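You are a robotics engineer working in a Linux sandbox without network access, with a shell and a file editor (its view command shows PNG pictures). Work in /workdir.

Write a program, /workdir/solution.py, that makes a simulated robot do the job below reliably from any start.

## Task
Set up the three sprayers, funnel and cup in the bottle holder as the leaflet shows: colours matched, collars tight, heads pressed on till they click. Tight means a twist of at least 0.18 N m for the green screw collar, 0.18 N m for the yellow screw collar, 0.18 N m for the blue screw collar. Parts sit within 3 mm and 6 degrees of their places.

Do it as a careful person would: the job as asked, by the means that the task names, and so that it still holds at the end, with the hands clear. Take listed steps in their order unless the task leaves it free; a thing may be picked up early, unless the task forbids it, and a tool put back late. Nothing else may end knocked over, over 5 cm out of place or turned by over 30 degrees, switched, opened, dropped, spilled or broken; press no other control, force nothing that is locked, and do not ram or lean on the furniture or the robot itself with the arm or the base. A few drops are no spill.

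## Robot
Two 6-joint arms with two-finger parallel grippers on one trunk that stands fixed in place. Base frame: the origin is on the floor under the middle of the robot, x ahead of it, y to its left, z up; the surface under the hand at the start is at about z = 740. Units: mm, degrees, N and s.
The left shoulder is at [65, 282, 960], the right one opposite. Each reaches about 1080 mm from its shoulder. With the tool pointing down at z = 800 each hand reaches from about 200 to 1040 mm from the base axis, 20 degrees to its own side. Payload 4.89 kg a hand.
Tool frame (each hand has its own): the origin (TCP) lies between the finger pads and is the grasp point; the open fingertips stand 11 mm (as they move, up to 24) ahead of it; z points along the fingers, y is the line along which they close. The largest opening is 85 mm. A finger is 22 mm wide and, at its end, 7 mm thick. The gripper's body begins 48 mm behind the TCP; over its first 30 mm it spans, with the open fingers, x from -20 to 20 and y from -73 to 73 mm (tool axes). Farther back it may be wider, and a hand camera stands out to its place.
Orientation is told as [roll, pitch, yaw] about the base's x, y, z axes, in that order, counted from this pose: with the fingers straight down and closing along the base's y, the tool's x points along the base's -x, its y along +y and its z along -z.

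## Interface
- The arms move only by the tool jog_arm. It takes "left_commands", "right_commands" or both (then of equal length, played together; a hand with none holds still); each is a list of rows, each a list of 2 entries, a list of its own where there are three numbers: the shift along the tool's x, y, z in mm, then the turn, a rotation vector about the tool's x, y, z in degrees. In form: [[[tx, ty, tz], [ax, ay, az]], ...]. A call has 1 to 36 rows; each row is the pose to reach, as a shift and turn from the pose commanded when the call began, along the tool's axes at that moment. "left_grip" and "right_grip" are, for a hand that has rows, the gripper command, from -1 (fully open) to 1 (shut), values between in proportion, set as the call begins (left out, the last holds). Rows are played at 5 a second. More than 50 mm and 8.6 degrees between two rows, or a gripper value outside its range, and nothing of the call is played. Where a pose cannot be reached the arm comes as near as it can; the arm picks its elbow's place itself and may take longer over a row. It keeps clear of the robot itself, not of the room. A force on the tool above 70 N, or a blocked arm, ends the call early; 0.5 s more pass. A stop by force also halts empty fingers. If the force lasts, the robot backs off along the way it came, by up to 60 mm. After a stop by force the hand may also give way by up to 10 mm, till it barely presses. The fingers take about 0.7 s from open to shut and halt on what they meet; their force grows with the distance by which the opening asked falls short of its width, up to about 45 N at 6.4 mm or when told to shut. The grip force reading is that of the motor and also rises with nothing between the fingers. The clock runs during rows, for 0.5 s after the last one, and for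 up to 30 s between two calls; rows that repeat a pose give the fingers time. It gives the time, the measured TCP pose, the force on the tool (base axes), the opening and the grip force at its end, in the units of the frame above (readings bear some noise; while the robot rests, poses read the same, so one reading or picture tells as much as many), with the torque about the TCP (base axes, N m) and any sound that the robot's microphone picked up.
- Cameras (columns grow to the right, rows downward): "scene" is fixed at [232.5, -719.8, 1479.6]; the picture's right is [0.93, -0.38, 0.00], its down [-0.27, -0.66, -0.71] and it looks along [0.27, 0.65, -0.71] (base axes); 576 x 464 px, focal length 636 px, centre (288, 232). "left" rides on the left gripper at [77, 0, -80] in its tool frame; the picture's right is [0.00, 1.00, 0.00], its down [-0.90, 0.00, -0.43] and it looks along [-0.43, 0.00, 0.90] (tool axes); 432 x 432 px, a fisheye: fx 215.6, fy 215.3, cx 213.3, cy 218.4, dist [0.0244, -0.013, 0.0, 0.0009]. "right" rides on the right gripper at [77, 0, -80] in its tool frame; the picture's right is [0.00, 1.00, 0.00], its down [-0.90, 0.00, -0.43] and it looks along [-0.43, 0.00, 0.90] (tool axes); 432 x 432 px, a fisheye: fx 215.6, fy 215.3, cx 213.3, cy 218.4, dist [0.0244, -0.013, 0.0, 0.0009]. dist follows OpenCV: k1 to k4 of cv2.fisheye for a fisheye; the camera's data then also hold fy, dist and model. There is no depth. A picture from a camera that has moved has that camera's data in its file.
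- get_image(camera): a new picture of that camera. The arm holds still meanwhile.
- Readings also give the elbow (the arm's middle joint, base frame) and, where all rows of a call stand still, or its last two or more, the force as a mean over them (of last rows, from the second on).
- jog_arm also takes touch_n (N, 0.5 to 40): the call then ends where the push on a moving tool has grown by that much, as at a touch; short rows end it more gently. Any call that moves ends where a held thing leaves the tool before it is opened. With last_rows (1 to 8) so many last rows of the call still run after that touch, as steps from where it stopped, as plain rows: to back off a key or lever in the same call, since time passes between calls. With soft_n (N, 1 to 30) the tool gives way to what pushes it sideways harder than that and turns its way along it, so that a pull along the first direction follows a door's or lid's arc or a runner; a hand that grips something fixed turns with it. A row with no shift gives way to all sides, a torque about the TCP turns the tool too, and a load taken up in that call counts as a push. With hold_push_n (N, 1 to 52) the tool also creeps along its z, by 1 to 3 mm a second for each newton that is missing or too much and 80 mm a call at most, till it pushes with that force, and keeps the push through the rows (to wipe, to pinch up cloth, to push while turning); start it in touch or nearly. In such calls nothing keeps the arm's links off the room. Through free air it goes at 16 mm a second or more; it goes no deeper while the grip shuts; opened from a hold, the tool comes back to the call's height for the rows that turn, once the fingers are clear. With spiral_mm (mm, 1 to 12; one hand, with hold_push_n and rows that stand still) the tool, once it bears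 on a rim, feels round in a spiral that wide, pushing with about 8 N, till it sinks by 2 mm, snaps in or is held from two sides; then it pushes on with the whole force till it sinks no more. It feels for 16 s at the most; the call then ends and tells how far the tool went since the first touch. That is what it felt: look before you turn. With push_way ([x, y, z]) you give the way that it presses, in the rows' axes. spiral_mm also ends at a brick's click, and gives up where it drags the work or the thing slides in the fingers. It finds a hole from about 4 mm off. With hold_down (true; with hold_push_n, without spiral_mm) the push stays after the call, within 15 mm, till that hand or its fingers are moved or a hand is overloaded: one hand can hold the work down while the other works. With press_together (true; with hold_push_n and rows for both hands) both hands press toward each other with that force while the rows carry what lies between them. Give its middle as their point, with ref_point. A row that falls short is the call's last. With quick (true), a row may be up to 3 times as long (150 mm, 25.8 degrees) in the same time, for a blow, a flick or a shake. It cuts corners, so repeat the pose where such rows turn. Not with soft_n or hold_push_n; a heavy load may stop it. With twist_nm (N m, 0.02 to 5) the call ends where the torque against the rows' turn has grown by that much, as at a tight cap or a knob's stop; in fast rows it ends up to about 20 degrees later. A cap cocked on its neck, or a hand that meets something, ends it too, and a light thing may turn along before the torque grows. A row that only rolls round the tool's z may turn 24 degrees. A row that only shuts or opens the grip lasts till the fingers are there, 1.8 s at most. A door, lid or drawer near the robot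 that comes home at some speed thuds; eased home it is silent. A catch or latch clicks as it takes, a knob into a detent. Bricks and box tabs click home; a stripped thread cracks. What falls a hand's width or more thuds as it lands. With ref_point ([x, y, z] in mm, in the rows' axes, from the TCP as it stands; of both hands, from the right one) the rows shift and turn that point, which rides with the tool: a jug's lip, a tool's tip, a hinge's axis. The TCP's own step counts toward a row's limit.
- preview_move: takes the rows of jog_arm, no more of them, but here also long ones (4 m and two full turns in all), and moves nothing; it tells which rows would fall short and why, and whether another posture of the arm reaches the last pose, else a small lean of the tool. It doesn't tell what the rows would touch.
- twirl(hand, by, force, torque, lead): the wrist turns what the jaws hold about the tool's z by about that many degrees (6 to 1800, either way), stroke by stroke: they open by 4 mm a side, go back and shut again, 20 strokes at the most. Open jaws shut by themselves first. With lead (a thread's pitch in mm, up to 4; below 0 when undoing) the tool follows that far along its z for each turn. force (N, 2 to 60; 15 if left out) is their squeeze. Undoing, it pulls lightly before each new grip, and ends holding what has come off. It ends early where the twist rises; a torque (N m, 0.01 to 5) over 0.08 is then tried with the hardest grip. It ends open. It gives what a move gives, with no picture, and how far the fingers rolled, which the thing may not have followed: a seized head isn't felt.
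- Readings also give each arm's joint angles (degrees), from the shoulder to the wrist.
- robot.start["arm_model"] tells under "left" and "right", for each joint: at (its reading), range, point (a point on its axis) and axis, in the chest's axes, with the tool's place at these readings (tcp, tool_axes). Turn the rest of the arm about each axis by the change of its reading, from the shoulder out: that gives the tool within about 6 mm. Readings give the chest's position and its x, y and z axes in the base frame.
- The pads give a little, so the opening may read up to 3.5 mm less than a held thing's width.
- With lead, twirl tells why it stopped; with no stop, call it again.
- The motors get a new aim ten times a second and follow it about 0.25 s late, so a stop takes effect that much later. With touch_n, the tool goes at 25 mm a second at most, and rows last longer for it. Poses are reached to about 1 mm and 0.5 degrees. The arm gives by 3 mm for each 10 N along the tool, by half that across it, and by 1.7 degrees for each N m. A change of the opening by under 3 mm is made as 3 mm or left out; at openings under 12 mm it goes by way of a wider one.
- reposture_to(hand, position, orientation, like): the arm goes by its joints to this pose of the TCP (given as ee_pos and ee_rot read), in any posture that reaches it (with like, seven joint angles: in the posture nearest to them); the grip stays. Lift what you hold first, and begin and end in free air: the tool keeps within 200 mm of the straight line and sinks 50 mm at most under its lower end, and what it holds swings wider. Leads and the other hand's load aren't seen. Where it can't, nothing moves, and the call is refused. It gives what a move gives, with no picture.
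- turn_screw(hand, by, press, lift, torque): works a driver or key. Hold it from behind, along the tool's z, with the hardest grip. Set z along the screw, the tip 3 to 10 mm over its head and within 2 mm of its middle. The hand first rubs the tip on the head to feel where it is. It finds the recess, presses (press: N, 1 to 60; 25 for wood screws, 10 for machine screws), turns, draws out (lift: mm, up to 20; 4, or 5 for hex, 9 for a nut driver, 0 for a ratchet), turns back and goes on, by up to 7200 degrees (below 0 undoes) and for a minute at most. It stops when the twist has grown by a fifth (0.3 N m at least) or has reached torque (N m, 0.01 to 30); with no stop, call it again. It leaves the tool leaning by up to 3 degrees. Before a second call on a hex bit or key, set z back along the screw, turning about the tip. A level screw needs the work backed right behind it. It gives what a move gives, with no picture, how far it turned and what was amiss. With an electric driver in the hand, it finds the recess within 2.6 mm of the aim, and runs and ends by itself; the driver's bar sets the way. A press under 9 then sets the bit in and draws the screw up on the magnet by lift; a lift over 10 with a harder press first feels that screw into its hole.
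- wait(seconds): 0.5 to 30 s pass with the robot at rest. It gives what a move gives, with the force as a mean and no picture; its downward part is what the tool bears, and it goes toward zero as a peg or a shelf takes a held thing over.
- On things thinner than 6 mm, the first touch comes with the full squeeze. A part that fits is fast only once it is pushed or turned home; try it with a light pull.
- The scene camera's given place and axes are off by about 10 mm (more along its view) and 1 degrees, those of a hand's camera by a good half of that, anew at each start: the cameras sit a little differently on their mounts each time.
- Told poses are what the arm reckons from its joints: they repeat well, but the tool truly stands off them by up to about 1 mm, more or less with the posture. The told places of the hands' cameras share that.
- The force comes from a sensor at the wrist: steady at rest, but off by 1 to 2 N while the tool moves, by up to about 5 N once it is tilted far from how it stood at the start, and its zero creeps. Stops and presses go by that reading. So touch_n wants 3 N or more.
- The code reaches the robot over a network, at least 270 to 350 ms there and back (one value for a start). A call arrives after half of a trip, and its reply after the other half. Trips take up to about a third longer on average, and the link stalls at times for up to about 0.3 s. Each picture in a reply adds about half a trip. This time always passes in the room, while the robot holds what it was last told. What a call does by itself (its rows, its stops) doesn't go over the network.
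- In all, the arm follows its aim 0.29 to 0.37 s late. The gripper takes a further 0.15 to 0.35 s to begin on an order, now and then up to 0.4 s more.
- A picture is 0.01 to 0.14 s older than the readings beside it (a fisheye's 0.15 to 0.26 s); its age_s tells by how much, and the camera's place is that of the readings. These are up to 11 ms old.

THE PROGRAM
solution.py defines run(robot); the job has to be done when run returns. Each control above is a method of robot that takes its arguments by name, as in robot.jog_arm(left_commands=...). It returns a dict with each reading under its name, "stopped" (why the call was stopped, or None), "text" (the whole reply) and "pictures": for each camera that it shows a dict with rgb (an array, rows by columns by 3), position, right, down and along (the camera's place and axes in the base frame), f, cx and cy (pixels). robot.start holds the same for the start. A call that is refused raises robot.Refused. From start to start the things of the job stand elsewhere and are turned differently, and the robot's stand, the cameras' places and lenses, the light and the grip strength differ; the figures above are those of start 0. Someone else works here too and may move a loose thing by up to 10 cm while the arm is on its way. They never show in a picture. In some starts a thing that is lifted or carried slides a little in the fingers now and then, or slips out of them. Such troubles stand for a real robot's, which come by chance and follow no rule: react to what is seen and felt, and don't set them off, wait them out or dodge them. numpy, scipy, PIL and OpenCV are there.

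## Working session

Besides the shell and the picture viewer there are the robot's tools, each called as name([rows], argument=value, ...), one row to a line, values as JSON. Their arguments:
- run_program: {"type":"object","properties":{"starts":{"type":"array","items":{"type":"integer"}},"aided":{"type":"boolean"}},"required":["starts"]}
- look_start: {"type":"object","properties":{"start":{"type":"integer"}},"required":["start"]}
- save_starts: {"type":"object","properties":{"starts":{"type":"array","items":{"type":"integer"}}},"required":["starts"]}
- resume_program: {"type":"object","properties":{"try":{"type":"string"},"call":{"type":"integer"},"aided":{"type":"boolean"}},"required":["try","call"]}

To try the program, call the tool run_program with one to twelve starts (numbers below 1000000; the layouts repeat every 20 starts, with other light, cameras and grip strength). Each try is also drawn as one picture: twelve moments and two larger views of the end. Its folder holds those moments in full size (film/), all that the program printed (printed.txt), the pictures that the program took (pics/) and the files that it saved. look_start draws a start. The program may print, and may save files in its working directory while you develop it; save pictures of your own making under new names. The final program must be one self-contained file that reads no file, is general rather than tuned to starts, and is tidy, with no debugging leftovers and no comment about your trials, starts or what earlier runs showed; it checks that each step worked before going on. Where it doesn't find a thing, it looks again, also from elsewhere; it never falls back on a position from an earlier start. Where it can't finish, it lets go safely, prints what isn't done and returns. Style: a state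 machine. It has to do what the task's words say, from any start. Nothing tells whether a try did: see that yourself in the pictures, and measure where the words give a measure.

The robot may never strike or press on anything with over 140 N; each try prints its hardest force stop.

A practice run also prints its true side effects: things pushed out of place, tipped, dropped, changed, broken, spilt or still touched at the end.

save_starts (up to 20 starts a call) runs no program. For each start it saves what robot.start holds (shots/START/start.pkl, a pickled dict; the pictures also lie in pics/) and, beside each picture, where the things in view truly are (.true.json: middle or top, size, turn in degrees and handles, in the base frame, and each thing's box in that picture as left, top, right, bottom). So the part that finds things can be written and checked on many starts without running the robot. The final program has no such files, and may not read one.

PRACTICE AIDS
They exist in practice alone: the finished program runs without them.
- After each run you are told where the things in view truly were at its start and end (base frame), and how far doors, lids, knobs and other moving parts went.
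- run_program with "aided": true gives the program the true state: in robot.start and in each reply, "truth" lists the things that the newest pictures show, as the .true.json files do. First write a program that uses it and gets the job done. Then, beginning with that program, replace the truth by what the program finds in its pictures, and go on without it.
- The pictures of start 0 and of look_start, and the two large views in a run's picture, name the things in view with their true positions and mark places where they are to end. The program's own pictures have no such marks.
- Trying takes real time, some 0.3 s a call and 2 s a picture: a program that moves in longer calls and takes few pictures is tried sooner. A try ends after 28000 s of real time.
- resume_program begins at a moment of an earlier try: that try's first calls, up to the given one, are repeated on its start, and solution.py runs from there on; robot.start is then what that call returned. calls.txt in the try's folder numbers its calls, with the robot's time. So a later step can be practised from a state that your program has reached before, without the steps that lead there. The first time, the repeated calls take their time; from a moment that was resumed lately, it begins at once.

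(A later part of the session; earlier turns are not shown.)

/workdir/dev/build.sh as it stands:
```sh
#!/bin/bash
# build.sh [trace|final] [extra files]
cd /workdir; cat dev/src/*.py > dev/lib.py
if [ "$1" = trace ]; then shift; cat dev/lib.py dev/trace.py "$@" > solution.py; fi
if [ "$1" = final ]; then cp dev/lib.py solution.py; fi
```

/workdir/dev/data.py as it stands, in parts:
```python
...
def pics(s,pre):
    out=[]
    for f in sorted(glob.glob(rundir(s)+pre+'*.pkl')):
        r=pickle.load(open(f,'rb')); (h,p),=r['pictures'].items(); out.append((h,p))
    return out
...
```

run_program(starts=[40,41,42,43,44,45,46,47,48,49,50,51])

```text
start 40: the program ran to its end; ended at 2595 s after 677 calls; force stops 0; side effects: none; picture: runs/019_start40/film.png
truly, at the start (base frame, mm): green bottle middle [544.0, 104.0, 800.0], turned -115.0 degrees; green neck ring middle [748.0, 93.0, 745.0], turned 78.0 degrees; dip tube middle [654.0, 275.0, 811.0], turned -83.0 degrees; yellow bottle middle [853.0, 294.0, 800.0], turned 60.0 degrees; yellow neck ring middle [755.0, 182.0, 745.0], turned 42.0 degrees; dip tube middle [710.0, 282.0, 811.0], turned -83.0 degrees; blue bottle middle [417.0, 73.0, 800.0], turned 102.0 degrees; blue neck ring middle [581.0, 290.0, 745.0], turned 31.0 degrees; dip tube middle [767.0, 290.0, 811.0], turned -83.0 degrees; dosing cup middle [406.0, -359.0, 768.0], turned -149.0 degrees; small red funnel middle [486.0, -72.0, 771.0], turned -116.0 degrees; green screw collar middle [556.0, -37.0, 757.0], turned 171.0 degrees; green spray head middle [703.0, -259.0, 796.0], turned -89.0 degrees; yellow screw collar middle [598.0, -145.0, 757.0], turned 112.0 degrees; yellow spray head middle [553.0, -261.0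, 796.0], turned -89.0 degrees; blue screw collar middle [505.0, 326.0, 757.0], turned -35.0 degrees
truly, at the end (base frame, mm): green bottle middle [681.0, 90.0, 806.0], turned -90.0 degrees; green neck ring middle [682.0, 90.0, 849.0], turned -132.0 degrees; dip tube middle [654.0, 275.0, 811.0], turned -83.0 degrees; yellow bottle middle [681.0, -1.0, 806.0], turned 90.0 degrees; yellow neck ring middle [681.0, -1.0, 849.0], turned 27.0 degrees; dip tube middle [710.0, 282.0, 811.0], turned -83.0 degrees; blue bottle middle [679.0, -90.0, 806.0], turned 90.0 degrees; blue neck ring middle [411.0, -240.0, 745.0], turned -3.0 degrees; dip tube middle [767.0, 290.0, 811.0], turned -83.0 degrees; dosing cup middle [614.0, 44.0, 774.0], turned -103.0 degrees; small red funnel middle [613.0, -45.0, 782.0], turned -132.0 degrees; green screw collar middle [556.0, -37.0, 757.0], turned 171.0 degrees; green spray head middle [703.0, -259.0, 796.0], turned -89.0 degrees; yellow screw collar middle [595.0, -145.0, 757.0], turned 113.0 degrees; yellow spray head middle [553.0, -261.0, 796.0], turned -89.0 degrees; blue screw collar middle [505.0, 326.0, 757.0], turned -35.0 degrees
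The blue neck ring is no longer where it was.
The blue neck ring has slid in the fingers.
The green neck ring is no longer where it was.
Stopping: the blue neck ring cannot be brought to its place
Not done: green neck ring, blue neck ring, green dip tube, yellow dip tube, blue dip tube, green screw collar, yellow screw collar, blue screw collar, green spray head, yellow spray head, blue spray head

start 41: the program ran to its end; ended at 958 s after 306 calls; force stops 0; side effects: none; picture: runs/019_start41/film.png
truly, at the start (base frame, mm): green bottle middle [747.0, 46.0, 800.0], turned -37.0 degrees; green neck ring middle [442.0, 212.0, 745.0], turned -6.0 degrees; dip tube middle [697.0, 271.0, 811.0], turned -94.0 degrees; yellow bottle middle [925.0, 290.0, 800.0], turned 71.0 degrees; yellow neck ring middle [473.0, -94.0, 745.0], turned 3.0 degrees; dip tube middle [754.0, 267.0, 811.0], turned -94.0 degrees; blue bottle middle [711.0, 156.0, 800.0], turned -18.0 degrees; blue neck ring middle [409.0, 298.0, 745.0], turned 152.0 degrees; dip tube middle [811.0, 263.0, 811.0], turned -94.0 degrees; dosing cup middle [543.0, -86.0, 768.0], turned 17.0 degrees; small red funnel middle [612.0, 49.0, 777.0], turned -116.0 degrees; green screw collar middle [480.0, 7.0, 757.0], turned 122.0 degrees; green spray head middle [725.0, -263.0, 796.0], turned -99.0 degrees; yellow screw collar middle [410.0, -138.0, 757.0], turned -175.0 degrees; yellow spray head middle [577.0, -240.0, 796.0], turned -99.0 degrees; blue screw collar middle [361.0, 100.0, 757.0], turned 127.0 degrees
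truly, at the end (base frame, mm): green bottle middle [681.0, 89.0, 806.0], turned -90.0 degrees; green neck ring middle [681.0, 89.0, 849.0], turned -4.0 degrees; yellow bottle middle [680.0, 0.0, 806.0], turned 91.0 degrees; yellow neck ring middle [680.0, -1.0, 849.0], turned 4.0 degrees; dip tube middle [680.0, -90.0, 816.0], turned -120.0 degrees; blue bottle middle [679.0, -91.0, 806.0], turned -90.0 degrees; blue neck ring middle [679.0, -90.0, 849.0], turned 123.0 degrees; dosing cup middle [613.0, 45.0, 774.0], turned 31.0 degrees; small red funnel middle [613.0, -45.0, 782.0], turned -134.0 degrees; green screw collar middle [681.0, 89.0, 874.0], turned 123.0 degrees; green spray head middle [681.0, 79.0, 897.0], turned -90.0 degrees; yellow screw collar middle [680.0, 0.0, 874.0], turned 146.0 degrees; yellow spray head middle [680.0, -11.0, 897.0], turned -90.0 degrees; blue screw collar middle [679.0, -91.0, 874.0], turned 78.0 degrees; blue spray head middle [679.0, -101.0, 897.0], turned -90.0 degrees; vacuum motor unit middle [580.0, -450.0, 808.0], turned -90.0 degrees
The blue bottle has slid in the fingers.
The sprayer set is complete.

start 42: the program ran to its end; ended at 973 s after 320 calls; force stops 0; side effects: none; picture: runs/019_start42/film.png
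truly, at the start (base frame, mm): green bottle middle [763.0, -22.0, 800.0], turned -146.0 degrees; green neck ring middle [481.0, 15.0, 745.0], turned -108.0 degrees; dip tube middle [704.0, 336.0, 811.0], turned -125.0 degrees; yellow bottle middle [745.0, 145.0, 800.0], turned 118.0 degrees; yellow neck ring middle [498.0, 183.0, 745.0], turned -4.0 degrees; dip tube middle [751.0, 304.0, 811.0], turned -125.0 degrees; blue bottle middle [455.0, 333.0, 800.0], turned -115.0 degrees; blue neck ring middle [349.0, 51.0, 745.0], turned 57.0 degrees; dip tube middle [797.0, 271.0, 811.0], turned -125.0 degrees; dosing cup middle [549.0, -110.0, 768.0], turned -151.0 degrees; small red funnel middle [585.0, 300.0, 771.0], turned -134.0 degrees; green screw collar middle [388.0, -125.0, 757.0], turned -168.0 degrees; green spray head middle [701.0, -200.0, 796.0], turned -80.0 degrees; yellow screw collar middle [565.0, -6.0, 757.0], turned 131.0 degrees; yellow spray head middle [553.0, -225.0, 796.0], turned -80.0 degrees; blue screw collar middle [448.0, -50.0, 757.0], turned -150.0 degrees
truly, at the end (base frame, mm): green bottle middle [680.0, 90.0, 806.0], turned -88.0 degrees; green neck ring middle [679.0, 90.0, 849.0], turned -90.0 degrees; yellow bottle middle [679.0, -1.0, 806.0], turned 90.0 degrees; yellow neck ring middle [679.0, -1.0, 849.0], turned 41.0 degrees; dip tube middle [679.0, -1.0, 816.0], turned -151.0 degrees; blue bottle middle [680.0, -90.0, 806.0], turned -89.0 degrees; blue neck ring middle [681.0, -90.0, 849.0], turned 29.0 degrees; dosing cup middle [613.0, 46.0, 774.0], turned -136.0 degrees; small red funnel middle [613.0, -45.0, 782.0], turned -165.0 degrees; green screw collar middle [680.0, 90.0, 874.0], turned -151.0 degrees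; green spray head middle [680.0, 79.0, 897.0], turned -90.0 degrees; yellow screw collar middle [679.0, -1.0, 874.0], turned 141.0 degrees; yellow spray head middle [679.0, -11.0, 897.0], turned -90.0 degrees; blue screw collar middle [680.0, -90.0, 874.0], turned -178.0 degrees; blue spray head middle [680.0, -101.0, 897.0], turned -90.0 degrees; vacuum motor unit middle [580.0, -450.0, 808.0], turned -90.0 degrees
The blue neck ring is not in the fingers.
The sprayer set is complete.

start 43: the program ran to its end; ended at 936 s after 304 calls; force stops 0; side effects: none; picture: runs/019_start43/film.png
truly, at the start (base frame, mm): green bottle middle [766.0, 58.0, 800.0], turned -78.0 degrees; green neck ring middle [515.0, 97.0, 745.0], turned -97.0 degrees; dip tube middle [681.0, 304.0, 811.0], turned -86.0 degrees; yellow bottle middle [886.0, 324.0, 800.0], turned -9.0 degrees; yellow neck ring middle [392.0, 152.0, 745.0], turned 24.0 degrees; dip tube middle [738.0, 308.0, 811.0], turned -86.0 degrees; blue bottle middle [764.0, 208.0, 800.0], turned -32.0 degrees; blue neck ring middle [591.0, 166.0, 745.0], turned -94.0 degrees; dip tube middle [795.0, 312.0, 811.0], turned -86.0 degrees; dosing cup middle [391.0, -274.0, 768.0], turned -44.0 degrees; small red funnel middle [594.0, 290.0, 771.0], turned -50.0 degrees; green screw collar middle [477.0, -59.0, 757.0], turned -131.0 degrees; green spray head middle [681.0, -229.0, 796.0], turned -96.0 degrees; yellow screw collar middle [436.0, -120.0, 757.0], turned 80.0 degrees; yellow spray head middle [532.0, -213.0, 796.0], turned -96.0 degrees; blue screw collar middle [479.0, 166.0, 757.0], turned -87.0 degrees
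truly, at the end (base frame, mm): green bottle middle [680.0, 90.0, 806.0], turned -88.0 degrees; green neck ring middle [680.0, 90.0, 849.0], turned -94.0 degrees; dip tube middle [681.0, -91.0, 816.0], turned -102.0 degrees; yellow bottle middle [680.0, 0.0, 806.0], turned 1.0 degrees; yellow neck ring middle [680.0, 0.0, 849.0], turned 10.0 degrees; blue bottle middle [680.0, -90.0, 806.0], turned 1.0 degrees; blue neck ring middle [680.0, -91.0, 849.0], turned -137.0 degrees; dosing cup middle [613.0, 44.0, 774.0], turned -14.0 degrees; small red funnel middle [613.0, -45.0, 782.0], turned -79.0 degrees; green screw collar middle [680.0, 90.0, 874.0], turned -134.0 degrees; green spray head middle [680.0, 79.0, 897.0], turned -90.0 degrees; yellow screw collar middle [680.0, 0.0, 874.0], turned 69.0 degrees; yellow spray head middle [680.0, -11.0, 897.0], turned -90.0 degrees; blue screw collar middle [680.0, -90.0, 874.0], turned -133.0 degrees; blue spray head middle [680.0, -101.0, 897.0], turned -90.0 degrees; vacuum motor unit middle [580.0, -450.0, 808.0], turned -90.0 degrees
The sprayer set is complete.

start 44: the program ran to its end; ended at 932 s after 300 calls; force stops 0; side effects: none; picture: runs/019_start44/film.png
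truly, at the start (base frame, mm): green bottle middle [765.0, 187.0, 800.0], turned 117.0 degrees; green neck ring middle [419.0, 327.0, 745.0], turned 59.0 degrees; dip tube middle [658.0, 350.0, 811.0], turned -90.0 degrees; yellow bottle middle [880.0, 354.0, 800.0], turned 97.0 degrees; yellow neck ring middle [480.0, 171.0, 745.0], turned 161.0 degrees; dip tube middle [715.0, 350.0, 811.0], turned -90.0 degrees; blue bottle middle [341.0, 180.0, 800.0], turned 79.0 degrees; blue neck ring middle [509.0, -89.0, 745.0], turned 19.0 degrees; dip tube middle [772.0, 350.0, 811.0], turned -90.0 degrees; dosing cup middle [519.0, 104.0, 768.0], turned -155.0 degrees; small red funnel middle [568.0, 370.0, 771.0], turned -37.0 degrees; green screw collar middle [515.0, 29.0, 757.0], turned -81.0 degrees; green spray head middle [661.0, -177.0, 796.0], turned -84.0 degrees; yellow screw collar middle [407.0, 18.0, 757.0], turned 158.0 degrees; yellow spray head middle [511.0, -192.0, 796.0], turned -84.0 degrees; blue screw collar middle [434.0, 93.0, 757.0], turned -148.0 degrees
truly, at the end (base frame, mm): green bottle middle [680.0, 140.0, 806.0], turned 90.0 degrees; green neck ring middle [679.0, 141.0, 849.0], turned 43.0 degrees; yellow bottle middle [680.0, 50.0, 806.0], turned 91.0 degrees; yellow neck ring middle [679.0, 49.0, 849.0], turned 162.0 degrees; blue bottle middle [680.0, -39.0, 806.0], turned 90.0 degrees; blue neck ring middle [681.0, -39.0, 849.0], turned -12.0 degrees; dosing cup middle [614.0, 96.0, 774.0], turned -154.0 degrees; small red funnel middle [613.0, 5.0, 782.0], turned -81.0 degrees; green screw collar middle [680.0, 140.0, 874.0], turned -84.0 degrees; green spray head middle [680.0, 130.0, 897.0], turned -90.0 degrees; yellow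 screw collar middle [680.0, 50.0, 874.0], turned 155.0 degrees; yellow spray head middle [680.0, 39.0, 897.0], turned -90.0 degrees; blue screw collar middle [680.0, -39.0, 874.0], turned -161.0 degrees; blue spray head middle [680.0, -50.0, 897.0], turned -90.0 degrees; vacuum motor unit middle [580.0, -400.0, 808.0], turned -90.0 degrees; new filter middle [500.0, -510.0, 770.0], turned -90.0 degrees
The sprayer set is complete.

start 45: the program ran to its end; ended at 969 s after 317 calls; force stops 0; side effects: none; picture: runs/019_start45/film.png
truly, at the start (base frame, mm): green bottle middle [657.0, 205.0, 800.0], turned 77.0 degrees; green neck ring middle [790.0, 263.0, 745.0], turned -106.0 degrees; dip tube middle [761.0, 365.0, 811.0], turned -68.0 degrees; yellow bottle middle [875.0, 176.0, 800.0], turned 28.0 degrees; yellow neck ring middle [688.0, 284.0, 745.0], turned 117.0 degrees; dip tube middle [814.0, 387.0, 811.0], turned -68.0 degrees; blue bottle middle [508.0, 351.0, 800.0], turned 130.0 degrees; blue neck ring middle [856.0, 259.0, 745.0], turned -114.0 degrees; dip tube middle [867.0, 408.0, 811.0], turned -68.0 degrees; dosing cup middle [544.0, -193.0, 768.0], turned -139.0 degrees; small red funnel middle [560.0, 232.0, 771.0], turned 33.0 degrees; green screw collar middle [840.0, -58.0, 757.0], turned -20.0 degrees; green spray head middle [858.0, -166.0, 796.0], turned -89.0 degrees; yellow screw collar middle [658.0, 130.0, 757.0], turned -32.0 degrees; yellow spray head middle [708.0, -169.0, 796.0], turned -89.0 degrees; blue screw collar middle [544.0, -110.0, 757.0], turned 39.0 degrees
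truly, at the end (base frame, mm): green bottle middle [780.0, 190.0, 806.0], turned 91.0 degrees; green neck ring middle [781.0, 191.0, 849.0], turned 136.0 degrees; yellow bottle middle [780.0, 100.0, 806.0], turned 2.0 degrees; yellow neck ring middle [780.0, 101.0, 849.0], turned 104.0 degrees; blue bottle middle [780.0, 11.0, 806.0], turned 90.0 degrees; blue neck ring middle [780.0, 11.0, 849.0], turned -126.0 degrees; dosing cup middle [713.0, 145.0, 774.0], turned -109.0 degrees; small red funnel middle [713.0, 55.0, 782.0], turned 18.0 degrees; green screw collar middle [780.0, 190.0, 874.0], turned -16.0 degrees; green spray head middle [780.0, 179.0, 897.0], turned -90.0 degrees; yellow screw collar middle [780.0, 100.0, 874.0], turned -57.0 degrees; yellow spray head middle [780.0, 90.0, 897.0], turned -89.0 degrees; blue screw collar middle [780.0, 11.0, 874.0], turned 26.0 degrees; blue spray head middle [780.0, 0.0, 897.0], turned -92.0 degrees; new filter middle [600.0, -460.0, 770.0], turned -90.0 degrees; vacuum motor unit middle [680.0, -350.0, 808.0], turned -90.0 degrees
The sprayer set is complete.

start 46: the program ran to its end; ended at 961 s after 313 calls; force stops 0; side effects: none; picture: runs/019_start46/film.png
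truly, at the start (base frame, mm): green bottle middle [604.0, 105.0, 800.0], turned 14.0 degrees; green neck ring middle [837.0, -13.0, 745.0], turned 28.0 degrees; dip tube middle [728.0, 366.0, 811.0], turned -93.0 degrees; yellow bottle middle [948.0, 370.0, 800.0], turned -120.0 degrees; yellow neck ring middle [672.0, 202.0, 745.0], turned -38.0 degrees; dip tube middle [785.0, 362.0, 811.0], turned -93.0 degrees; blue bottle middle [475.0, 31.0, 800.0], turned 123.0 degrees; blue neck ring middle [698.0, 272.0, 745.0], turned -1.0 degrees; dip tube middle [842.0, 359.0, 811.0], turned -93.0 degrees; dosing cup middle [475.0, -74.0, 768.0], turned -129.0 degrees; small red funnel middle [820.0, 248.0, 771.0], turned -157.0 degrees; green screw collar middle [587.0, -32.0, 757.0], turned 103.0 degrees; green spray head middle [870.0, -172.0, 796.0], turned -86.0 degrees; yellow screw collar middle [648.0, -253.0, 757.0], turned 116.0 degrees; yellow spray head middle [720.0, -181.0, 796.0], turned -86.0 degrees; blue screw collar middle [446.0, 160.0, 757.0], turned -151.0 degrees
truly, at the end (base frame, mm): green bottle middle [780.0, 140.0, 806.0], turned 1.0 degrees; green neck ring middle [780.0, 140.0, 849.0], turned 74.0 degrees; yellow bottle middle [780.0, 49.0, 806.0], turned -90.0 degrees; yellow neck ring middle [779.0, 49.0, 849.0], turned -23.0 degrees; blue bottle middle [780.0, -39.0, 806.0], turned 90.0 degrees; blue neck ring middle [781.0, -39.0, 849.0], turned -60.0 degrees; dosing cup middle [713.0, 95.0, 774.0], turned -99.0 degrees; small red funnel middle [713.0, 5.0, 782.0], turned -172.0 degrees; green screw collar middle [780.0, 140.0, 874.0], turned 100.0 degrees; green spray head middle [780.0, 129.0, 897.0], turned -90.0 degrees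; yellow screw collar middle [780.0, 49.0, 874.0], turned 132.0 degrees; yellow spray head middle [780.0, 39.0, 897.0], turned -90.0 degrees; blue screw collar middle [780.0, -39.0, 874.0], turned 175.0 degrees; blue spray head middle [780.0, -50.0, 897.0], turned -90.0 degrees; new filter middle [600.0, -510.0, 770.0], turned -90.0 degrees; vacuum motor unit middle [680.0, -400.0, 808.0], turned -90.0 degrees
The sprayer set is complete.

start 47: the program ran to its end; ended at 945 s after 303 calls; force stops 0; side effects: none; picture: runs/019_start47/film.png
truly, at the start (base frame, mm): green bottle middle [797.0, 185.0, 800.0], turned 4.0 degrees; green neck ring middle [615.0, 185.0, 745.0], turned -12.0 degrees; dip tube middle [816.0, 351.0, 811.0], turned -108.0 degrees; yellow bottle middle [683.0, 304.0, 800.0], turned 40.0 degrees; yellow neck ring middle [565.0, -116.0, 745.0], turned 140.0 degrees; dip tube middle [871.0, 334.0, 811.0], turned -108.0 degrees; blue bottle middle [795.0, 45.0, 800.0], turned 113.0 degrees; blue neck ring middle [416.0, -118.0, 745.0], turned 119.0 degrees; dip tube middle [925.0, 317.0, 811.0], turned -108.0 degrees; dosing cup middle [467.0, -207.0, 768.0], turned -98.0 degrees; small red funnel middle [539.0, 186.0, 771.0], turned -80.0 degrees; green screw collar middle [612.0, -25.0, 757.0], turned 140.0 degrees; green spray head middle [820.0, -169.0, 796.0], turned -78.0 degrees; yellow screw collar middle [422.0, 179.0, 757.0], turned -34.0 degrees; yellow spray head middle [673.0, -201.0, 796.0], turned -78.0 degrees; blue screw collar middle [549.0, -193.0, 757.0], turned -11.0 degrees
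truly, at the end (base frame, mm): green bottle middle [730.0, 139.0, 806.0], turned -1.0 degrees; green neck ring middle [730.0, 139.0, 849.0], turned -13.0 degrees; yellow bottle middle [730.0, 50.0, 806.0], turned 0.0 degrees; yellow neck ring middle [729.0, 50.0, 849.0], turned 155.0 degrees; blue bottle middle [730.0, -40.0, 806.0], turned 91.0 degrees; blue neck ring middle [730.0, -40.0, 849.0], turned 107.0 degrees; dosing cup middle [663.0, 95.0, 774.0], turned -83.0 degrees; small red funnel middle [663.0, 5.0, 782.0], turned -95.0 degrees; green screw collar middle [730.0, 139.0, 874.0], turned 113.0 degrees; green spray head middle [730.0, 129.0, 897.0], turned -90.0 degrees; yellow screw collar middle [730.0, 50.0, 874.0], turned -54.0 degrees; yellow spray head middle [730.0, 40.0, 897.0], turned -90.0 degrees; blue screw collar middle [730.0, -40.0, 874.0], turned -28.0 degrees; blue spray head middle [730.0, -51.0, 897.0], turned -90.0 degrees; new filter middle [550.0, -510.0, 770.0], turned -90.0 degrees; vacuum motor unit middle [630.0, -400.0, 808.0], turned -90.0 degrees
The sprayer set is complete.

start 48: the program ran to its end; ended at 981 s after 321 calls; force stops 0; side effects: none; picture: runs/019_start48/film.png
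truly, at the start (base frame, mm): green bottle middle [514.0, 181.0, 800.0], turned -85.0 degrees; green neck ring middle [812.0, 92.0, 745.0], turned -142.0 degrees; dip tube middle [702.0, 318.0, 811.0], turned -66.0 degrees; yellow bottle middle [787.0, 187.0, 800.0], turned 17.0 degrees; yellow neck ring middle [470.0, 350.0, 745.0], turned 173.0 degrees; dip tube middle [754.0, 341.0, 811.0], turned -66.0 degrees; blue bottle middle [615.0, 194.0, 800.0], turned -148.0 degrees; blue neck ring middle [551.0, 62.0, 745.0], turned 38.0 degrees; dip tube middle [806.0, 365.0, 811.0], turned -66.0 degrees; dosing cup middle [535.0, -310.0, 768.0], turned -3.0 degrees; small red funnel middle [442.0, 152.0, 771.0], turned 179.0 degrees; green screw collar middle [797.0, -108.0, 757.0], turned 26.0 degrees; green spray head middle [801.0, -220.0, 796.0], turned -94.0 degrees; yellow screw collar middle [501.0, -38.0, 757.0], turned -41.0 degrees; yellow spray head middle [652.0, -210.0, 796.0], turned -94.0 degrees; blue screw collar middle [490.0, -127.0, 757.0], turned -95.0 degrees
truly, at the end (base frame, mm): green bottle middle [729.0, 141.0, 806.0], turned -90.0 degrees; green neck ring middle [729.0, 142.0, 849.0], turned -155.0 degrees; yellow bottle middle [730.0, 51.0, 806.0], turned 1.0 degrees; yellow neck ring middle [730.0, 51.0, 849.0], turned 143.0 degrees; blue bottle middle [730.0, -40.0, 806.0], turned -179.0 degrees; blue neck ring middle [730.0, -40.0, 849.0], turned 25.0 degrees; dosing cup middle [663.0, 96.0, 774.0], turned 27.0 degrees; small red funnel middle [663.0, 5.0, 782.0], turned 165.0 degrees; green screw collar middle [729.0, 141.0, 874.0], turned 9.0 degrees; green spray head middle [729.0, 130.0, 897.0], turned -90.0 degrees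; yellow screw collar middle [730.0, 51.0, 874.0], turned -46.0 degrees; yellow spray head middle [730.0, 40.0, 897.0], turned -90.0 degrees; blue screw collar middle [730.0, -40.0, 874.0], turned -117.0 degrees; blue spray head middle [730.0, -50.0, 897.0], turned -90.0 degrees; new filter middle [550.0, -510.0, 770.0], turned -90.0 degrees; vacuum motor unit middle [630.0, -400.0, 808.0], turned -90.0 degrees
The blue bottle has slid in the fingers.
The yellow dip tube is not in the fingers.
The green screw collar has slid in the fingers.
The sprayer set is complete.

start 49: the program ran to its end; ended at 934 s after 303 calls; force stops 0; side effects: none; picture: runs/019_start49/film.png
truly, at the start (base frame, mm): green bottle middle [546.0, 70.0, 800.0], turned -165.0 degrees; green neck ring middle [406.0, -92.0, 745.0], turned -171.0 degrees; dip tube middle [632.0, 150.0, 811.0], turned -78.0 degrees; yellow bottle middle [832.0, 273.0, 800.0], turned -157.0 degrees; yellow neck ring middle [509.0, -83.0, 745.0], turned 71.0 degrees; dip tube middle [688.0, 162.0, 811.0], turned -78.0 degrees; blue bottle middle [511.0, -193.0, 800.0], turned 142.0 degrees; blue neck ring middle [753.0, -205.0, 745.0], turned 54.0 degrees; dip tube middle [743.0, 174.0, 811.0], turned -78.0 degrees; dosing cup middle [377.0, -261.0, 768.0], turned 76.0 degrees; small red funnel middle [311.0, 36.0, 771.0], turned 104.0 degrees; green screw collar middle [476.0, -448.0, 757.0], turned -167.0 degrees; green spray head middle [677.0, -326.0, 796.0], turned -96.0 degrees; yellow screw collar middle [735.0, -119.0, 757.0], turned -162.0 degrees; yellow spray head middle [528.0, -310.0, 796.0], turned -96.0 degrees; blue screw collar middle [468.0, 38.0, 757.0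], turned 144.0 degrees
truly, at the end (base frame, mm): green bottle middle [681.0, -11.0, 806.0], turned -180.0 degrees; green neck ring middle [681.0, -11.0, 849.0], turned -171.0 degrees; dip tube middle [679.0, -191.0, 816.0], turned -104.0 degrees; yellow bottle middle [680.0, -100.0, 806.0], turned -89.0 degrees; yellow neck ring middle [679.0, -101.0, 849.0], turned 59.0 degrees; dip tube middle [679.0, -100.0, 816.0], turned -88.0 degrees; blue bottle middle [680.0, -190.0, 806.0], turned 91.0 degrees; blue neck ring middle [679.0, -191.0, 849.0], turned 41.0 degrees; dip tube middle [681.0, -11.0, 816.0], turned -107.0 degrees; dosing cup middle [613.0, -55.0, 774.0], turned 91.0 degrees; small red funnel middle [613.0, -145.0, 782.0], turned 74.0 degrees; green screw collar middle [681.0, -11.0, 874.0], turned -134.0 degrees; green spray head middle [681.0, -21.0, 897.0], turned -90.0 degrees; yellow screw collar middle [680.0, -100.0, 874.0], turned 135.0 degrees; yellow spray head middle [680.0, -111.0, 897.0], turned -89.0 degrees; blue screw collar middle [680.0, -190.0, 874.0], turned 118.0 degrees
The sprayer set is complete.

start 50: the program ran to its end; ended at 968 s after 320 calls; force stops 0; side effects: none; picture: runs/019_start50/film.png
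truly, at the start (base frame, mm): green bottle middle [461.0, 49.0, 800.0], turned 162.0 degrees; green neck ring middle [503.0, -64.0, 745.0], turned -102.0 degrees; dip tube middle [606.0, 279.0, 811.0], turned -77.0 degrees; yellow bottle middle [761.0, -25.0, 800.0], turned 21.0 degrees; yellow neck ring middle [387.0, 21.0, 745.0], turned 73.0 degrees; dip tube middle [661.0, 293.0, 811.0], turned -77.0 degrees; blue bottle middle [795.0, 276.0, 800.0], turned 162.0 degrees; blue neck ring middle [383.0, -93.0, 745.0], turned 148.0 degrees; dip tube middle [717.0, 306.0, 811.0], turned -77.0 degrees; dosing cup middle [399.0, -221.0, 768.0], turned 135.0 degrees; small red funnel middle [553.0, 176.0, 771.0], turned 65.0 degrees; green screw collar middle [755.0, -269.0, 757.0], turned 24.0 degrees; green spray head middle [662.0, -240.0, 796.0], turned -105.0 degrees; yellow screw collar middle [535.0, 105.0, 757.0], turned -29.0 degrees; yellow spray head middle [517.0, -202.0, 796.0], turned -105.0 degrees; blue screw collar middle [717.0, 157.0, 757.0], turned -164.0 degrees
truly, at the end (base frame, mm): green bottle middle [679.0, 90.0, 806.0], turned -179.0 degrees; green neck ring middle [679.0, 89.0, 849.0], turned -86.0 degrees; yellow bottle middle [680.0, 0.0, 806.0], turned -1.0 degrees; yellow neck ring middle [679.0, -1.0, 849.0], turned 73.0 degrees; blue bottle middle [680.0, -90.0, 806.0], turned -180.0 degrees; blue neck ring middle [679.0, -90.0, 849.0], turned 137.0 degrees; dip tube middle [680.0, 90.0, 816.0], turned -88.0 degrees; dosing cup middle [613.0, 44.0, 774.0], turned 168.0 degrees; small red funnel middle [613.0, -45.0, 782.0], turned 48.0 degrees; green screw collar middle [679.0, 90.0, 874.0], turned 110.0 degrees; green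 spray head middle [680.0, 79.0, 897.0], turned -90.0 degrees; yellow screw collar middle [680.0, 0.0, 874.0], turned -65.0 degrees; yellow spray head middle [680.0, -11.0, 897.0], turned -90.0 degrees; blue screw collar middle [680.0, -90.0, 874.0], turned -131.0 degrees; blue spray head middle [680.0, -101.0, 897.0], turned -90.0 degrees; vacuum motor unit middle [580.0, -450.0, 808.0], turned -90.0 degrees
The cup is not in the fingers.
The sprayer set is complete.

start 51: the program ran to its end; ended at 956 s after 324 calls; force stops 0; side effects: none; picture: runs/019_start51/film.png
truly, at the start (base frame, mm): green bottle middle [759.0, -33.0, 800.0], turned -90.0 degrees; green neck ring middle [502.0, 326.0, 745.0], turned -20.0 degrees; dip tube middle [661.0, 289.0, 811.0], turned -72.0 degrees; yellow bottle middle [387.0, 191.0, 800.0], turned -155.0 degrees; yellow neck ring middle [493.0, 155.0, 745.0], turned -84.0 degrees; dip tube middle [716.0, 306.0, 811.0], turned -72.0 degrees; blue bottle middle [414.0, 278.0, 800.0], turned -140.0 degrees; blue neck ring middle [761.0, 198.0, 745.0], turned 98.0 degrees; dip tube middle [770.0, 323.0, 811.0], turned -72.0 degrees; dosing cup middle [557.0, -325.0, 768.0], turned 136.0 degrees; small red funnel middle [427.0, -83.0, 771.0], turned -159.0 degrees; green screw collar middle [479.0, -284.0, 757.0], turned 155.0 degrees; green spray head middle [773.0, -194.0, 796.0], turned -88.0 degrees; yellow screw collar middle [318.0, -106.0, 757.0], turned -5.0 degrees; yellow spray head middle [623.0, -200.0, 796.0], turned -88.0 degrees; blue screw collar middle [737.0, 56.0, 757.0], turned 130.0 degrees
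truly, at the end (base frame, mm): green bottle middle [679.0, 89.0, 806.0], turned -91.0 degrees; green neck ring middle [680.0, 89.0, 849.0], turned -44.0 degrees; dip tube middle [680.0, -90.0, 816.0], turned -89.0 degrees; yellow bottle middle [679.0, -1.0, 806.0], turned 179.0 degrees; yellow neck ring middle [679.0, -1.0, 849.0], turned -100.0 degrees; dip tube middle [680.0, 0.0, 816.0], turned -105.0 degrees; blue bottle middle [681.0, -91.0, 806.0], turned 180.0 degrees; blue neck ring middle [680.0, -90.0, 849.0], turned 68.0 degrees; dip tube middle [679.0, 90.0, 816.0], turned -91.0 degrees; dosing cup middle [612.0, 44.0, 774.0], turned -134.0 degrees; small red funnel middle [613.0, -45.0, 782.0], turned -176.0 degrees; green screw collar middle [679.0, 89.0, 874.0], turned 164.0 degrees; green spray head middle [680.0, 79.0, 897.0], turned -89.0 degrees; yellow screw collar middle [679.0, -1.0, 874.0], turned -16.0 degrees; yellow spray head middle [680.0, -11.0, 897.0], turned -90.0 degrees; blue screw collar middle [681.0, -91.0, 874.0], turned 126.0 degrees
The green neck ring is not in the fingers.
The sprayer set is complete.
```

View /workdir/runs/019_start40/film.png

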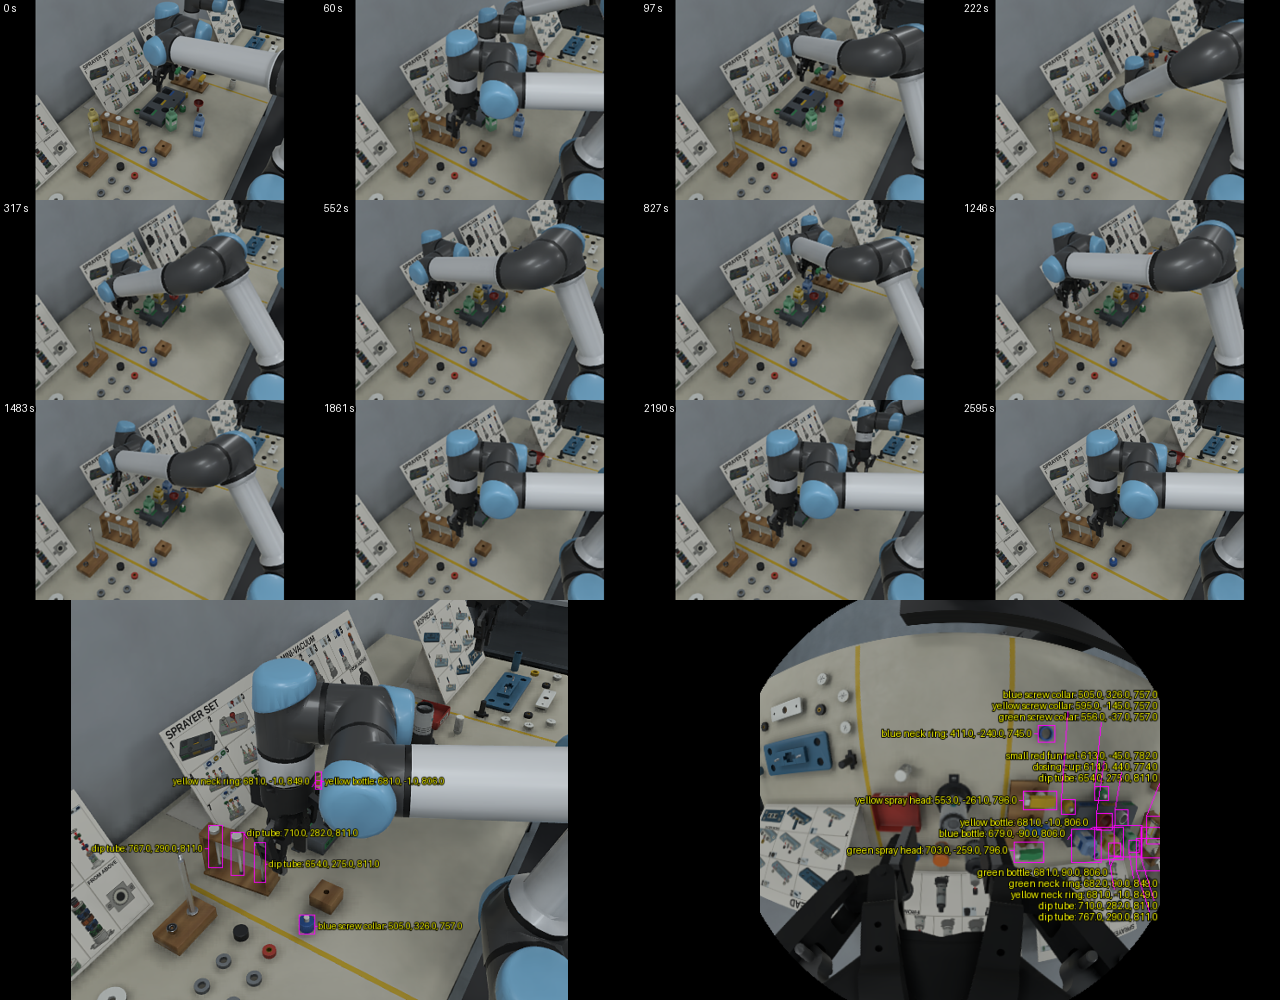

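```bash
cd /workdir && cp solution.py dev/final_019.py && ls runs/019_start40 runs/019_start40/pics | head -30; ls runs/019_start40/pics | wc -l; sed -n 105,215p runs/019_start40/calls.txt | cut -c1-200
```

```text
runs/019_start40:
calls.txt
film
film.png
pics
printed.txt
solution.py

runs/019_start40/pics:
000_left.json
000_left.png
000_right.json
000_right.png
000_scene.json
000_scene.png
004_left.json
004_left.png
006_left.json
006_left.png
009_left.json
009_left.png
011_left.json
011_left.png
014_left.json
014_left.png
016_left.json
016_left.png
020_right.json
020_right.png
023_right.json
546
105 296.1 s get_image
106 297.9 s jog_arm
107 304.0 s jog_arm
108 304.3 s get_image
109 308.7 s jog_arm
110 310.8 s jog_arm
111 312.6 s jog_arm
112 313.0 s get_image
113 317.2 s jog_arm
114 317.6 s get_image
115 321.9 s jog_arm
116 324.5 s jog_arm
117 324.9 s get_image
118 326.7 s jog_arm
119 331.1 s jog_arm
120 331.5 s get_image
121 334.1 s jog_arm
122 353.2 s jog_arm
123 355.5 s jog_arm
124 357.3 s jog_arm
125 357.7 s get_image
126 362.3 s jog_arm
127 366.1 s jog_arm
128 366.5 s get_image
129 369.6 s jog_arm
130 369.9 s get_image
131 374.1 s jog_arm
132 374.5 s get_image
133 379.9 s jog_arm
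134 380.3 s get_image
135 384.6 s jog_arm
136 384.9 s get_image
137 397.6 s jog_arm
138 403.2 s jog_arm
139 403.6 s get_image
140 407.8 s jog_arm
141 408.2 s get_image
142 413.6 s jog_arm
143 413.9 s get_image
144 418.1 s jog_arm
145 418.5 s get_image
146 433.1 s jog_arm
147 438.6 s jog_arm
148 438.9 s get_image
149 443.1 s jog_arm
150 443.5 s get_image
151 449.1 s jog_arm
152 449.5 s get_image
153 453.7 s jog_arm
154 454.1 s get_image
155 469.3 s jog_arm
156 474.6 s jog_arm
157 474.9 s get_image
158 479.4 s jog_arm
159 479.7 s get_image
160 485.0 s jog_arm
161 485.4 s get_image
162 489.6 s jog_arm
163 489.9 s get_image
164 504.4 s jog_arm
165 510.2 s jog_arm
166 510.6 s get_image
167 514.9 s jog_arm
168 515.3 s get_image
169 520.6 s jog_arm
170 521.0 s get_image
171 525.2 s jog_arm
172 525.6 s get_image
173 552.1 s jog_arm
174 557.6 s jog_arm
175 557.9 s get_image
176 562.2 s jog_arm
177 562.5 s get_image
178 567.8 s jog_arm
179 568.2 s get_image
180 572.4 s jog_arm
181 572.8 s get_image
182 599.1 s jog_arm
183 604.8 s jog_arm
184 605.1 s get_image
185 609.4 s jog_arm
186 609.8 s get_image
187 615.2 s jog_arm
188 615.5 s get_image
189 619.7 s jog_arm
190 620.1 s get_image
191 647.0 s jog_arm
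192 652.2 s jog_arm
193 652.6 s get_image
194 657.0 s jog_arm
195 657.4 s get_image
196 662.6 s jog_arm
197 663.0 s get_image
198 667.2 s jog_arm
199 667.6 s get_image
200 695.4 s jog_arm
201 701.2 s jog_arm
202 701.5 s get_image
203 705.8 s jog_arm
204 706.3 s get_image
205 711.6 s jog_arm
206 712.0 s get_image
207 716.1 s jog_arm
208 716.5 s get_image
209 743.2 s jog_arm
210 743.5 s get_image
211 747.6 s jog_arm
212 750.1 s jog_arm
213 750.5 s get_image
214 752.3 s jog_arm
215 758.4 s jog_arm
```

```bash
cd /workdir && bash dev/build.sh trace && cat dev/short.py dev/story.py dev/rl.py dev/t19.py
```

```text
import sys,re
# short.py log [from] [to] : compact view
L=open(sys.argv[1]).read().split('\n'); a=int(sys.argv[2]) if len(sys.argv)>2 else 0; b=int(sys.argv[3]) if len(sys.argv)>3 else 10**9; n=0
for l in L:
    m=re.match(r'\s+#(\d+)',l)
    if m: n=int(m.group(1))
    if a<=n<=b:
        l=l.replace('jog_arm ','').replace('the force on the tool changed by as much as was asked','TOUCH').replace("'",'').replace(', ',',')
        l=re.sub(r"; the commanded pose now lies on the row.s line[^|]*",'',l.replace('rows line',"row's line")); l=re.sub(r' T \[[^\]]*\]','',l) if 'twirl' not in l else l
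        l=re.sub(r'(left|right) joints allow[^\]]*\]','',l); l=re.sub(r'stopped in row \d+ \(\w+ hand\): ','STOP ',l); l=re.sub(r'(\.\d\d)\d+',r'\1',l)
        print(l[:400])
# story.py RUN "part name" [from]: what happened to a part
import sys,re
L=open(sys.argv[1]+'/log.txt').read().split('\n'); name=sys.argv[2]; a=int(sys.argv[3]) if len(sys.argv)>3 else 0; n=0; cur=''; st=''; last=None
for l in L:
    m=re.match(r'\s+#(\d+)',l)
    if m: n=int(m.group(1))
    if re.match(r'[A-Z]{4}',l) and not l.startswith('DROPPED'): st=l.split()[0]; cur=l
    if n<a: continue
    if name in l and re.match(r'\s+(plan|PRINT)|DROPPED',l) or name in l and 'believed' in l and st in('SEARCH','CHECK','ALIGN','APPROACH') or name in cur and m and ('stopped' in l or 'heard' in l or 'short' in l) :
        l=l.replace(name,'').replace(', ',','); l=re.sub(r' +',' ',l); l=re.sub(r'\] \[[0-9.,]+\] yaw','] yaw',l)
        if m: l=re.sub(r"\{.*?\} t [0-9.]+",'',l); l=re.sub(r' T \[[^\]]*\]','',l); l=re.sub(r'stopped in row \d+ \(\w+ hand\): ','STOP ',l); l=l.replace('the force on the tool changed by as much as was asked','TOUCH'); l=re.sub(r'; the commanded.*','',l)
        print(n,st[:5],l[:190])
import sys,glob,pickle,time; sys.path.insert(0,'/workdir/dev')
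from lib import *
np.set_printoptions(precision=2,suppress=True,linewidth=200)
def ps(T): return np.round(T[:3,3],1),np.round(turn_vector(T[:3,:3]),1)
def tname(p): return {'funnel':'small red funnel','cup':'dosing cup'}.get(p.name,'dip tube' if getattr(p,'kind',None) is TUBES else p.name)
def load_run(d,n=None):
    """views, records, world as of the last saved state at or before call n (the first if None)"""
    R=pickle.load(open(d+'/pics.pkl','rb')); fs=sorted(glob.glob(d+'/state*.pkl'))
    f=fs[0] if n is None else [f for f in fs if int(f[-7:-4])<=n][-1]
    S=pickle.load(open(f,'rb')); cams={k:Camera(c,t,2.) for k,(c,t) in S['cams'].items()}
    V=[View(r['picture'],cams[r['side']],r['opening']) for r in R]
    W=World()
    W.parts=[p for p in W.parts if p.name in S['things']]
    for t in [W.holder]+W.stands+W.parts:
        t.pose,t.missing,done=S['things'][t.name]
        if done is not None: t.done=done
    W.leaflets=[Thing('leaflet',LEAFLET,p,missing=False) for p in S['leaflets']]
    W.note_pegs()
    if 'pegs' in S: W.pegs=[Thing('peg',PEG,p,missing=False) for p in S['pegs']]
    return V,R,W
class Dummy:
    start={h+'_'+k:v for h in('left','right') for k,v in(('ee_pos',[450,450*(1 if h=='left' else -1),1100]),('ee_rot',[0,0,0]),('opening',85))}
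def draw(v,items,scale=2,centre=None,half=None):
    im=cv2.resize(v.rgb[...,::-1],None,fx=scale,fy=scale,interpolation=cv2.INTER_CUBIC)
    for shape,pose,*col in items:
        pts,_,_=shape.outline(apply(invert(pose),v.eye),2.0)
        for q in v.project(apply(pose,pts)): cv2.circle(im,tuple(np.round((q+.5)*scale-.5).astype(int).tolist()),0,col[0] if col else (255,0,255),-1)
    if centre is not None:
        c=(v.project(np.array(centre,float))*scale).round().astype(int); h=half*scale
        im=cv2.copyMakeBorder(im,h,h,h,h,cv2.BORDER_CONSTANT); c=np.clip(c,0,432*scale); im=im[c[1]:c[1]+2*h,c[0]:c[0]+2*h]
    return im
def grid(ims,cols,path):
    ims=list(ims); ims+=[np.zeros_like(ims[0])]*(-len(ims)%cols)
    cv2.imwrite(path,np.vstack([np.hstack(ims[k:k+cols]) for k in range(0,len(ims),cols)]))
# t19.py RUN part [max groups]: replays the SEARCH pictures for a part
from rl import *
run,name=sys.argv[1],sys.argv[2]; most=int(sys.argv[3]) if len(sys.argv)>3 else 3; skip=int(sys.argv[4]) if len(sys.argv)>4 else 0
R=pickle.load(open(run+'/pics.pkl','rb'))
idx=[i for i,r in enumerate(R) if r['state']=='SEARCH' and r['part']==name][skip:]
V,R,W=load_run(run,R[idx[0]]['n']); part=[p for p in W.parts if p.name==name][0]; part.tries=1
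ims=[]
for g in range(0,min(len(idx),4*most),4):
    views=[V[i] for i in idx[g:g+4]]
    pts=[]
    for v in views:
        d=v.tool[:3,:3]@np.array([-.3,0,.954]); pts.append(v.eye+d*(TABLE+20-v.eye[2])/d[2])
    spot=np.median(pts,axis=0); part.missing=True; t=time.time()
    pose,score=W.take_stock(views,spot[:2]-230,spot[:2]+230,True).get(part,(None,0))
    tr=[(t_['centre'],t_.get('yaw'),t_.get('tilt')) for t_ in R[idx[g]]['truth'] if t_['name']==tname(part)]
    print(idx[g],spot.round(),'score %.2f'%score,None if pose is None else (apply(pose,part.shape.centre).round(),round(angle_between(pose[:3,2],Z)),round(heading(pose[:3,2]))),'truth',tr,'%.0fs'%(time.time()-t),flush=True)
    if not part.missing:
        ims+=[draw(v,[(part.shape,part.pose)],2,part.middle,70) for v in views]; break
if ims: grid(ims,4,'/workdir/v/a.png')
if not part.missing:
    W.map_clutter(V[:22]) if 0 else None
    V0,_,W0=load_run(run); W.clutter=Clutter(V0[:22],W0.things())
    pickle.dump((W,part.name),open('/workdir/dev/cache/case_%s_%s.pkl'%(run.split('/')[-1],name.replace(' ','_')),'wb'))
```

run_program(starts=[40], aided=true)

```text
start 40: the program ran to its end; ended at 951 s after 308 calls; force stops 0; side effects: none; picture: runs/020_start40/film.png
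truly, at the start (base frame, mm): green bottle middle [544.0, 104.0, 800.0], turned -115.0 degrees; green neck ring middle [748.0, 93.0, 745.0], turned 78.0 degrees; dip tube middle [654.0, 275.0, 811.0], turned -83.0 degrees; yellow bottle middle [853.0, 294.0, 800.0], turned 60.0 degrees; yellow neck ring middle [755.0, 182.0, 745.0], turned 42.0 degrees; dip tube middle [710.0, 282.0, 811.0], turned -83.0 degrees; blue bottle middle [417.0, 73.0, 800.0], turned 102.0 degrees; blue neck ring middle [581.0, 290.0, 745.0], turned 31.0 degrees; dip tube middle [767.0, 290.0, 811.0], turned -83.0 degrees; dosing cup middle [406.0, -359.0, 768.0], turned -149.0 degrees; small red funnel middle [486.0, -72.0, 771.0], turned -116.0 degrees; green screw collar middle [556.0, -37.0, 757.0], turned 171.0 degrees; green spray head middle [703.0, -259.0, 796.0], turned -89.0 degrees; yellow screw collar middle [598.0, -145.0, 757.0], turned 112.0 degrees; yellow spray head middle [553.0, -261.0, 796.0], turned -89.0 degrees; blue screw collar middle [505.0, 326.0, 757.0], turned -35.0 degrees
truly, at the end (base frame, mm): green bottle middle [680.0, 91.0, 806.0], turned -90.0 degrees; green neck ring middle [679.0, 91.0, 849.0], turned -131.0 degrees; yellow bottle middle [680.0, -1.0, 806.0], turned 91.0 degrees; yellow neck ring middle [679.0, -1.0, 849.0], turned 29.0 degrees; blue bottle middle [680.0, -90.0, 806.0], turned 91.0 degrees; blue neck ring middle [680.0, -89.0, 849.0], turned 151.0 degrees; dosing cup middle [613.0, 45.0, 774.0], turned -104.0 degrees; small red funnel middle [613.0, -45.0, 782.0], turned -131.0 degrees; green screw collar middle [680.0, 91.0, 874.0], turned 139.0 degrees; green spray head middle [680.0, 80.0, 897.0], turned -90.0 degrees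; yellow screw collar middle [680.0, -1.0, 874.0], turned 54.0 degrees; yellow spray head middle [680.0, -11.0, 897.0], turned -90.0 degrees; blue screw collar middle [680.0, -90.0, 874.0], turned -78.0 degrees; blue spray head middle [680.0, -100.0, 897.0], turned -90.0 degrees; vacuum motor unit middle [580.0, -450.0, 808.0], turned -90.0 degrees; new filter middle [500.0, -560.0, 770.0], turned -90.0 degrees
The sprayer set is complete.
```

```bash
cd /workdir && sed -n 85,104p runs/019_start40/calls.txt | tr '\n' ';'; cat > dev/pics.py <<'E'
# pics.py RUN cols n n n... : montage of the program's own pictures
import sys,glob,cv2,numpy as np
run,cols=sys.argv[1],int(sys.argv[2]); ims=[]
for n in sys.argv[3:]:
    f=glob.glob('%s/pics/%03d_*.png'%(run,int(n)))
    if not f: continue
    im=cv2.imread(f[0]); cv2.putText(im,f[0].split('/')[-1],(5,20),0,.6,(0,255,255),2); ims.append(im)
ims+=[np.zeros_like(ims[0])]*(-len(ims)%cols)
cv2.imwrite('/workdir/v/a.png',np.vstack([np.hstack(ims[k:k+cols]) for k in range(0,len(ims),cols)]))
E
ls runs/019_start40/pics | grep png | sed -n 35,62p | tr '\n' ' '; python dev/pics.py runs/019_start40 4 $(seq 96 131); cat runs/019_start40/pics/120_*.json
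```

```text
85 240.0 s jog_arm;86 240.3 s get_image;87 247.0 s jog_arm;88 253.6 s jog_arm;89 254.0 s get_image;90 257.8 s jog_arm;91 260.3 s jog_arm;92 260.7 s get_image;93 262.5 s jog_arm;94 267.5 s jog_arm;95 267.8 s get_image;96 272.4 s jog_arm;97 274.2 s jog_arm;98 276.1 s jog_arm;99 276.4 s get_image;100 283.0 s jog_arm;101 289.0 s jog_arm;102 289.4 s get_image;103 293.2 s jog_arm;104 295.7 s jog_arm;100_left.png 103_left.png 109_left.png 113_right.png 116_right.png 120_right.png 124_right.png 128_left.png 131_left.png 135_left.png 139_left.png 142_left.png 145_left.png 148_left.png 155_left.png 158_left.png 160_left.png 163_left.png 165_left.png 167_left.png 171_left.png 173_left.png 175_left.png 177_left.png 181_left.png 183_left.png 185_left.png 187_left.png {"position": [600.6, -93.0, 961.0], "right": [-0.0032, 1.0, 0.0016], "down": [0.9034, 0.0022, 0.4288], "along": [0.4288, 0.0028, -0.9034], "f": 215.6, "cx": 213.3, "cy": 218.4, "fy": 215.3, "dist": [0.0244, -0.013, 0.0, 0.0009], "model": "fisheye", "age_s": 0.223}
```

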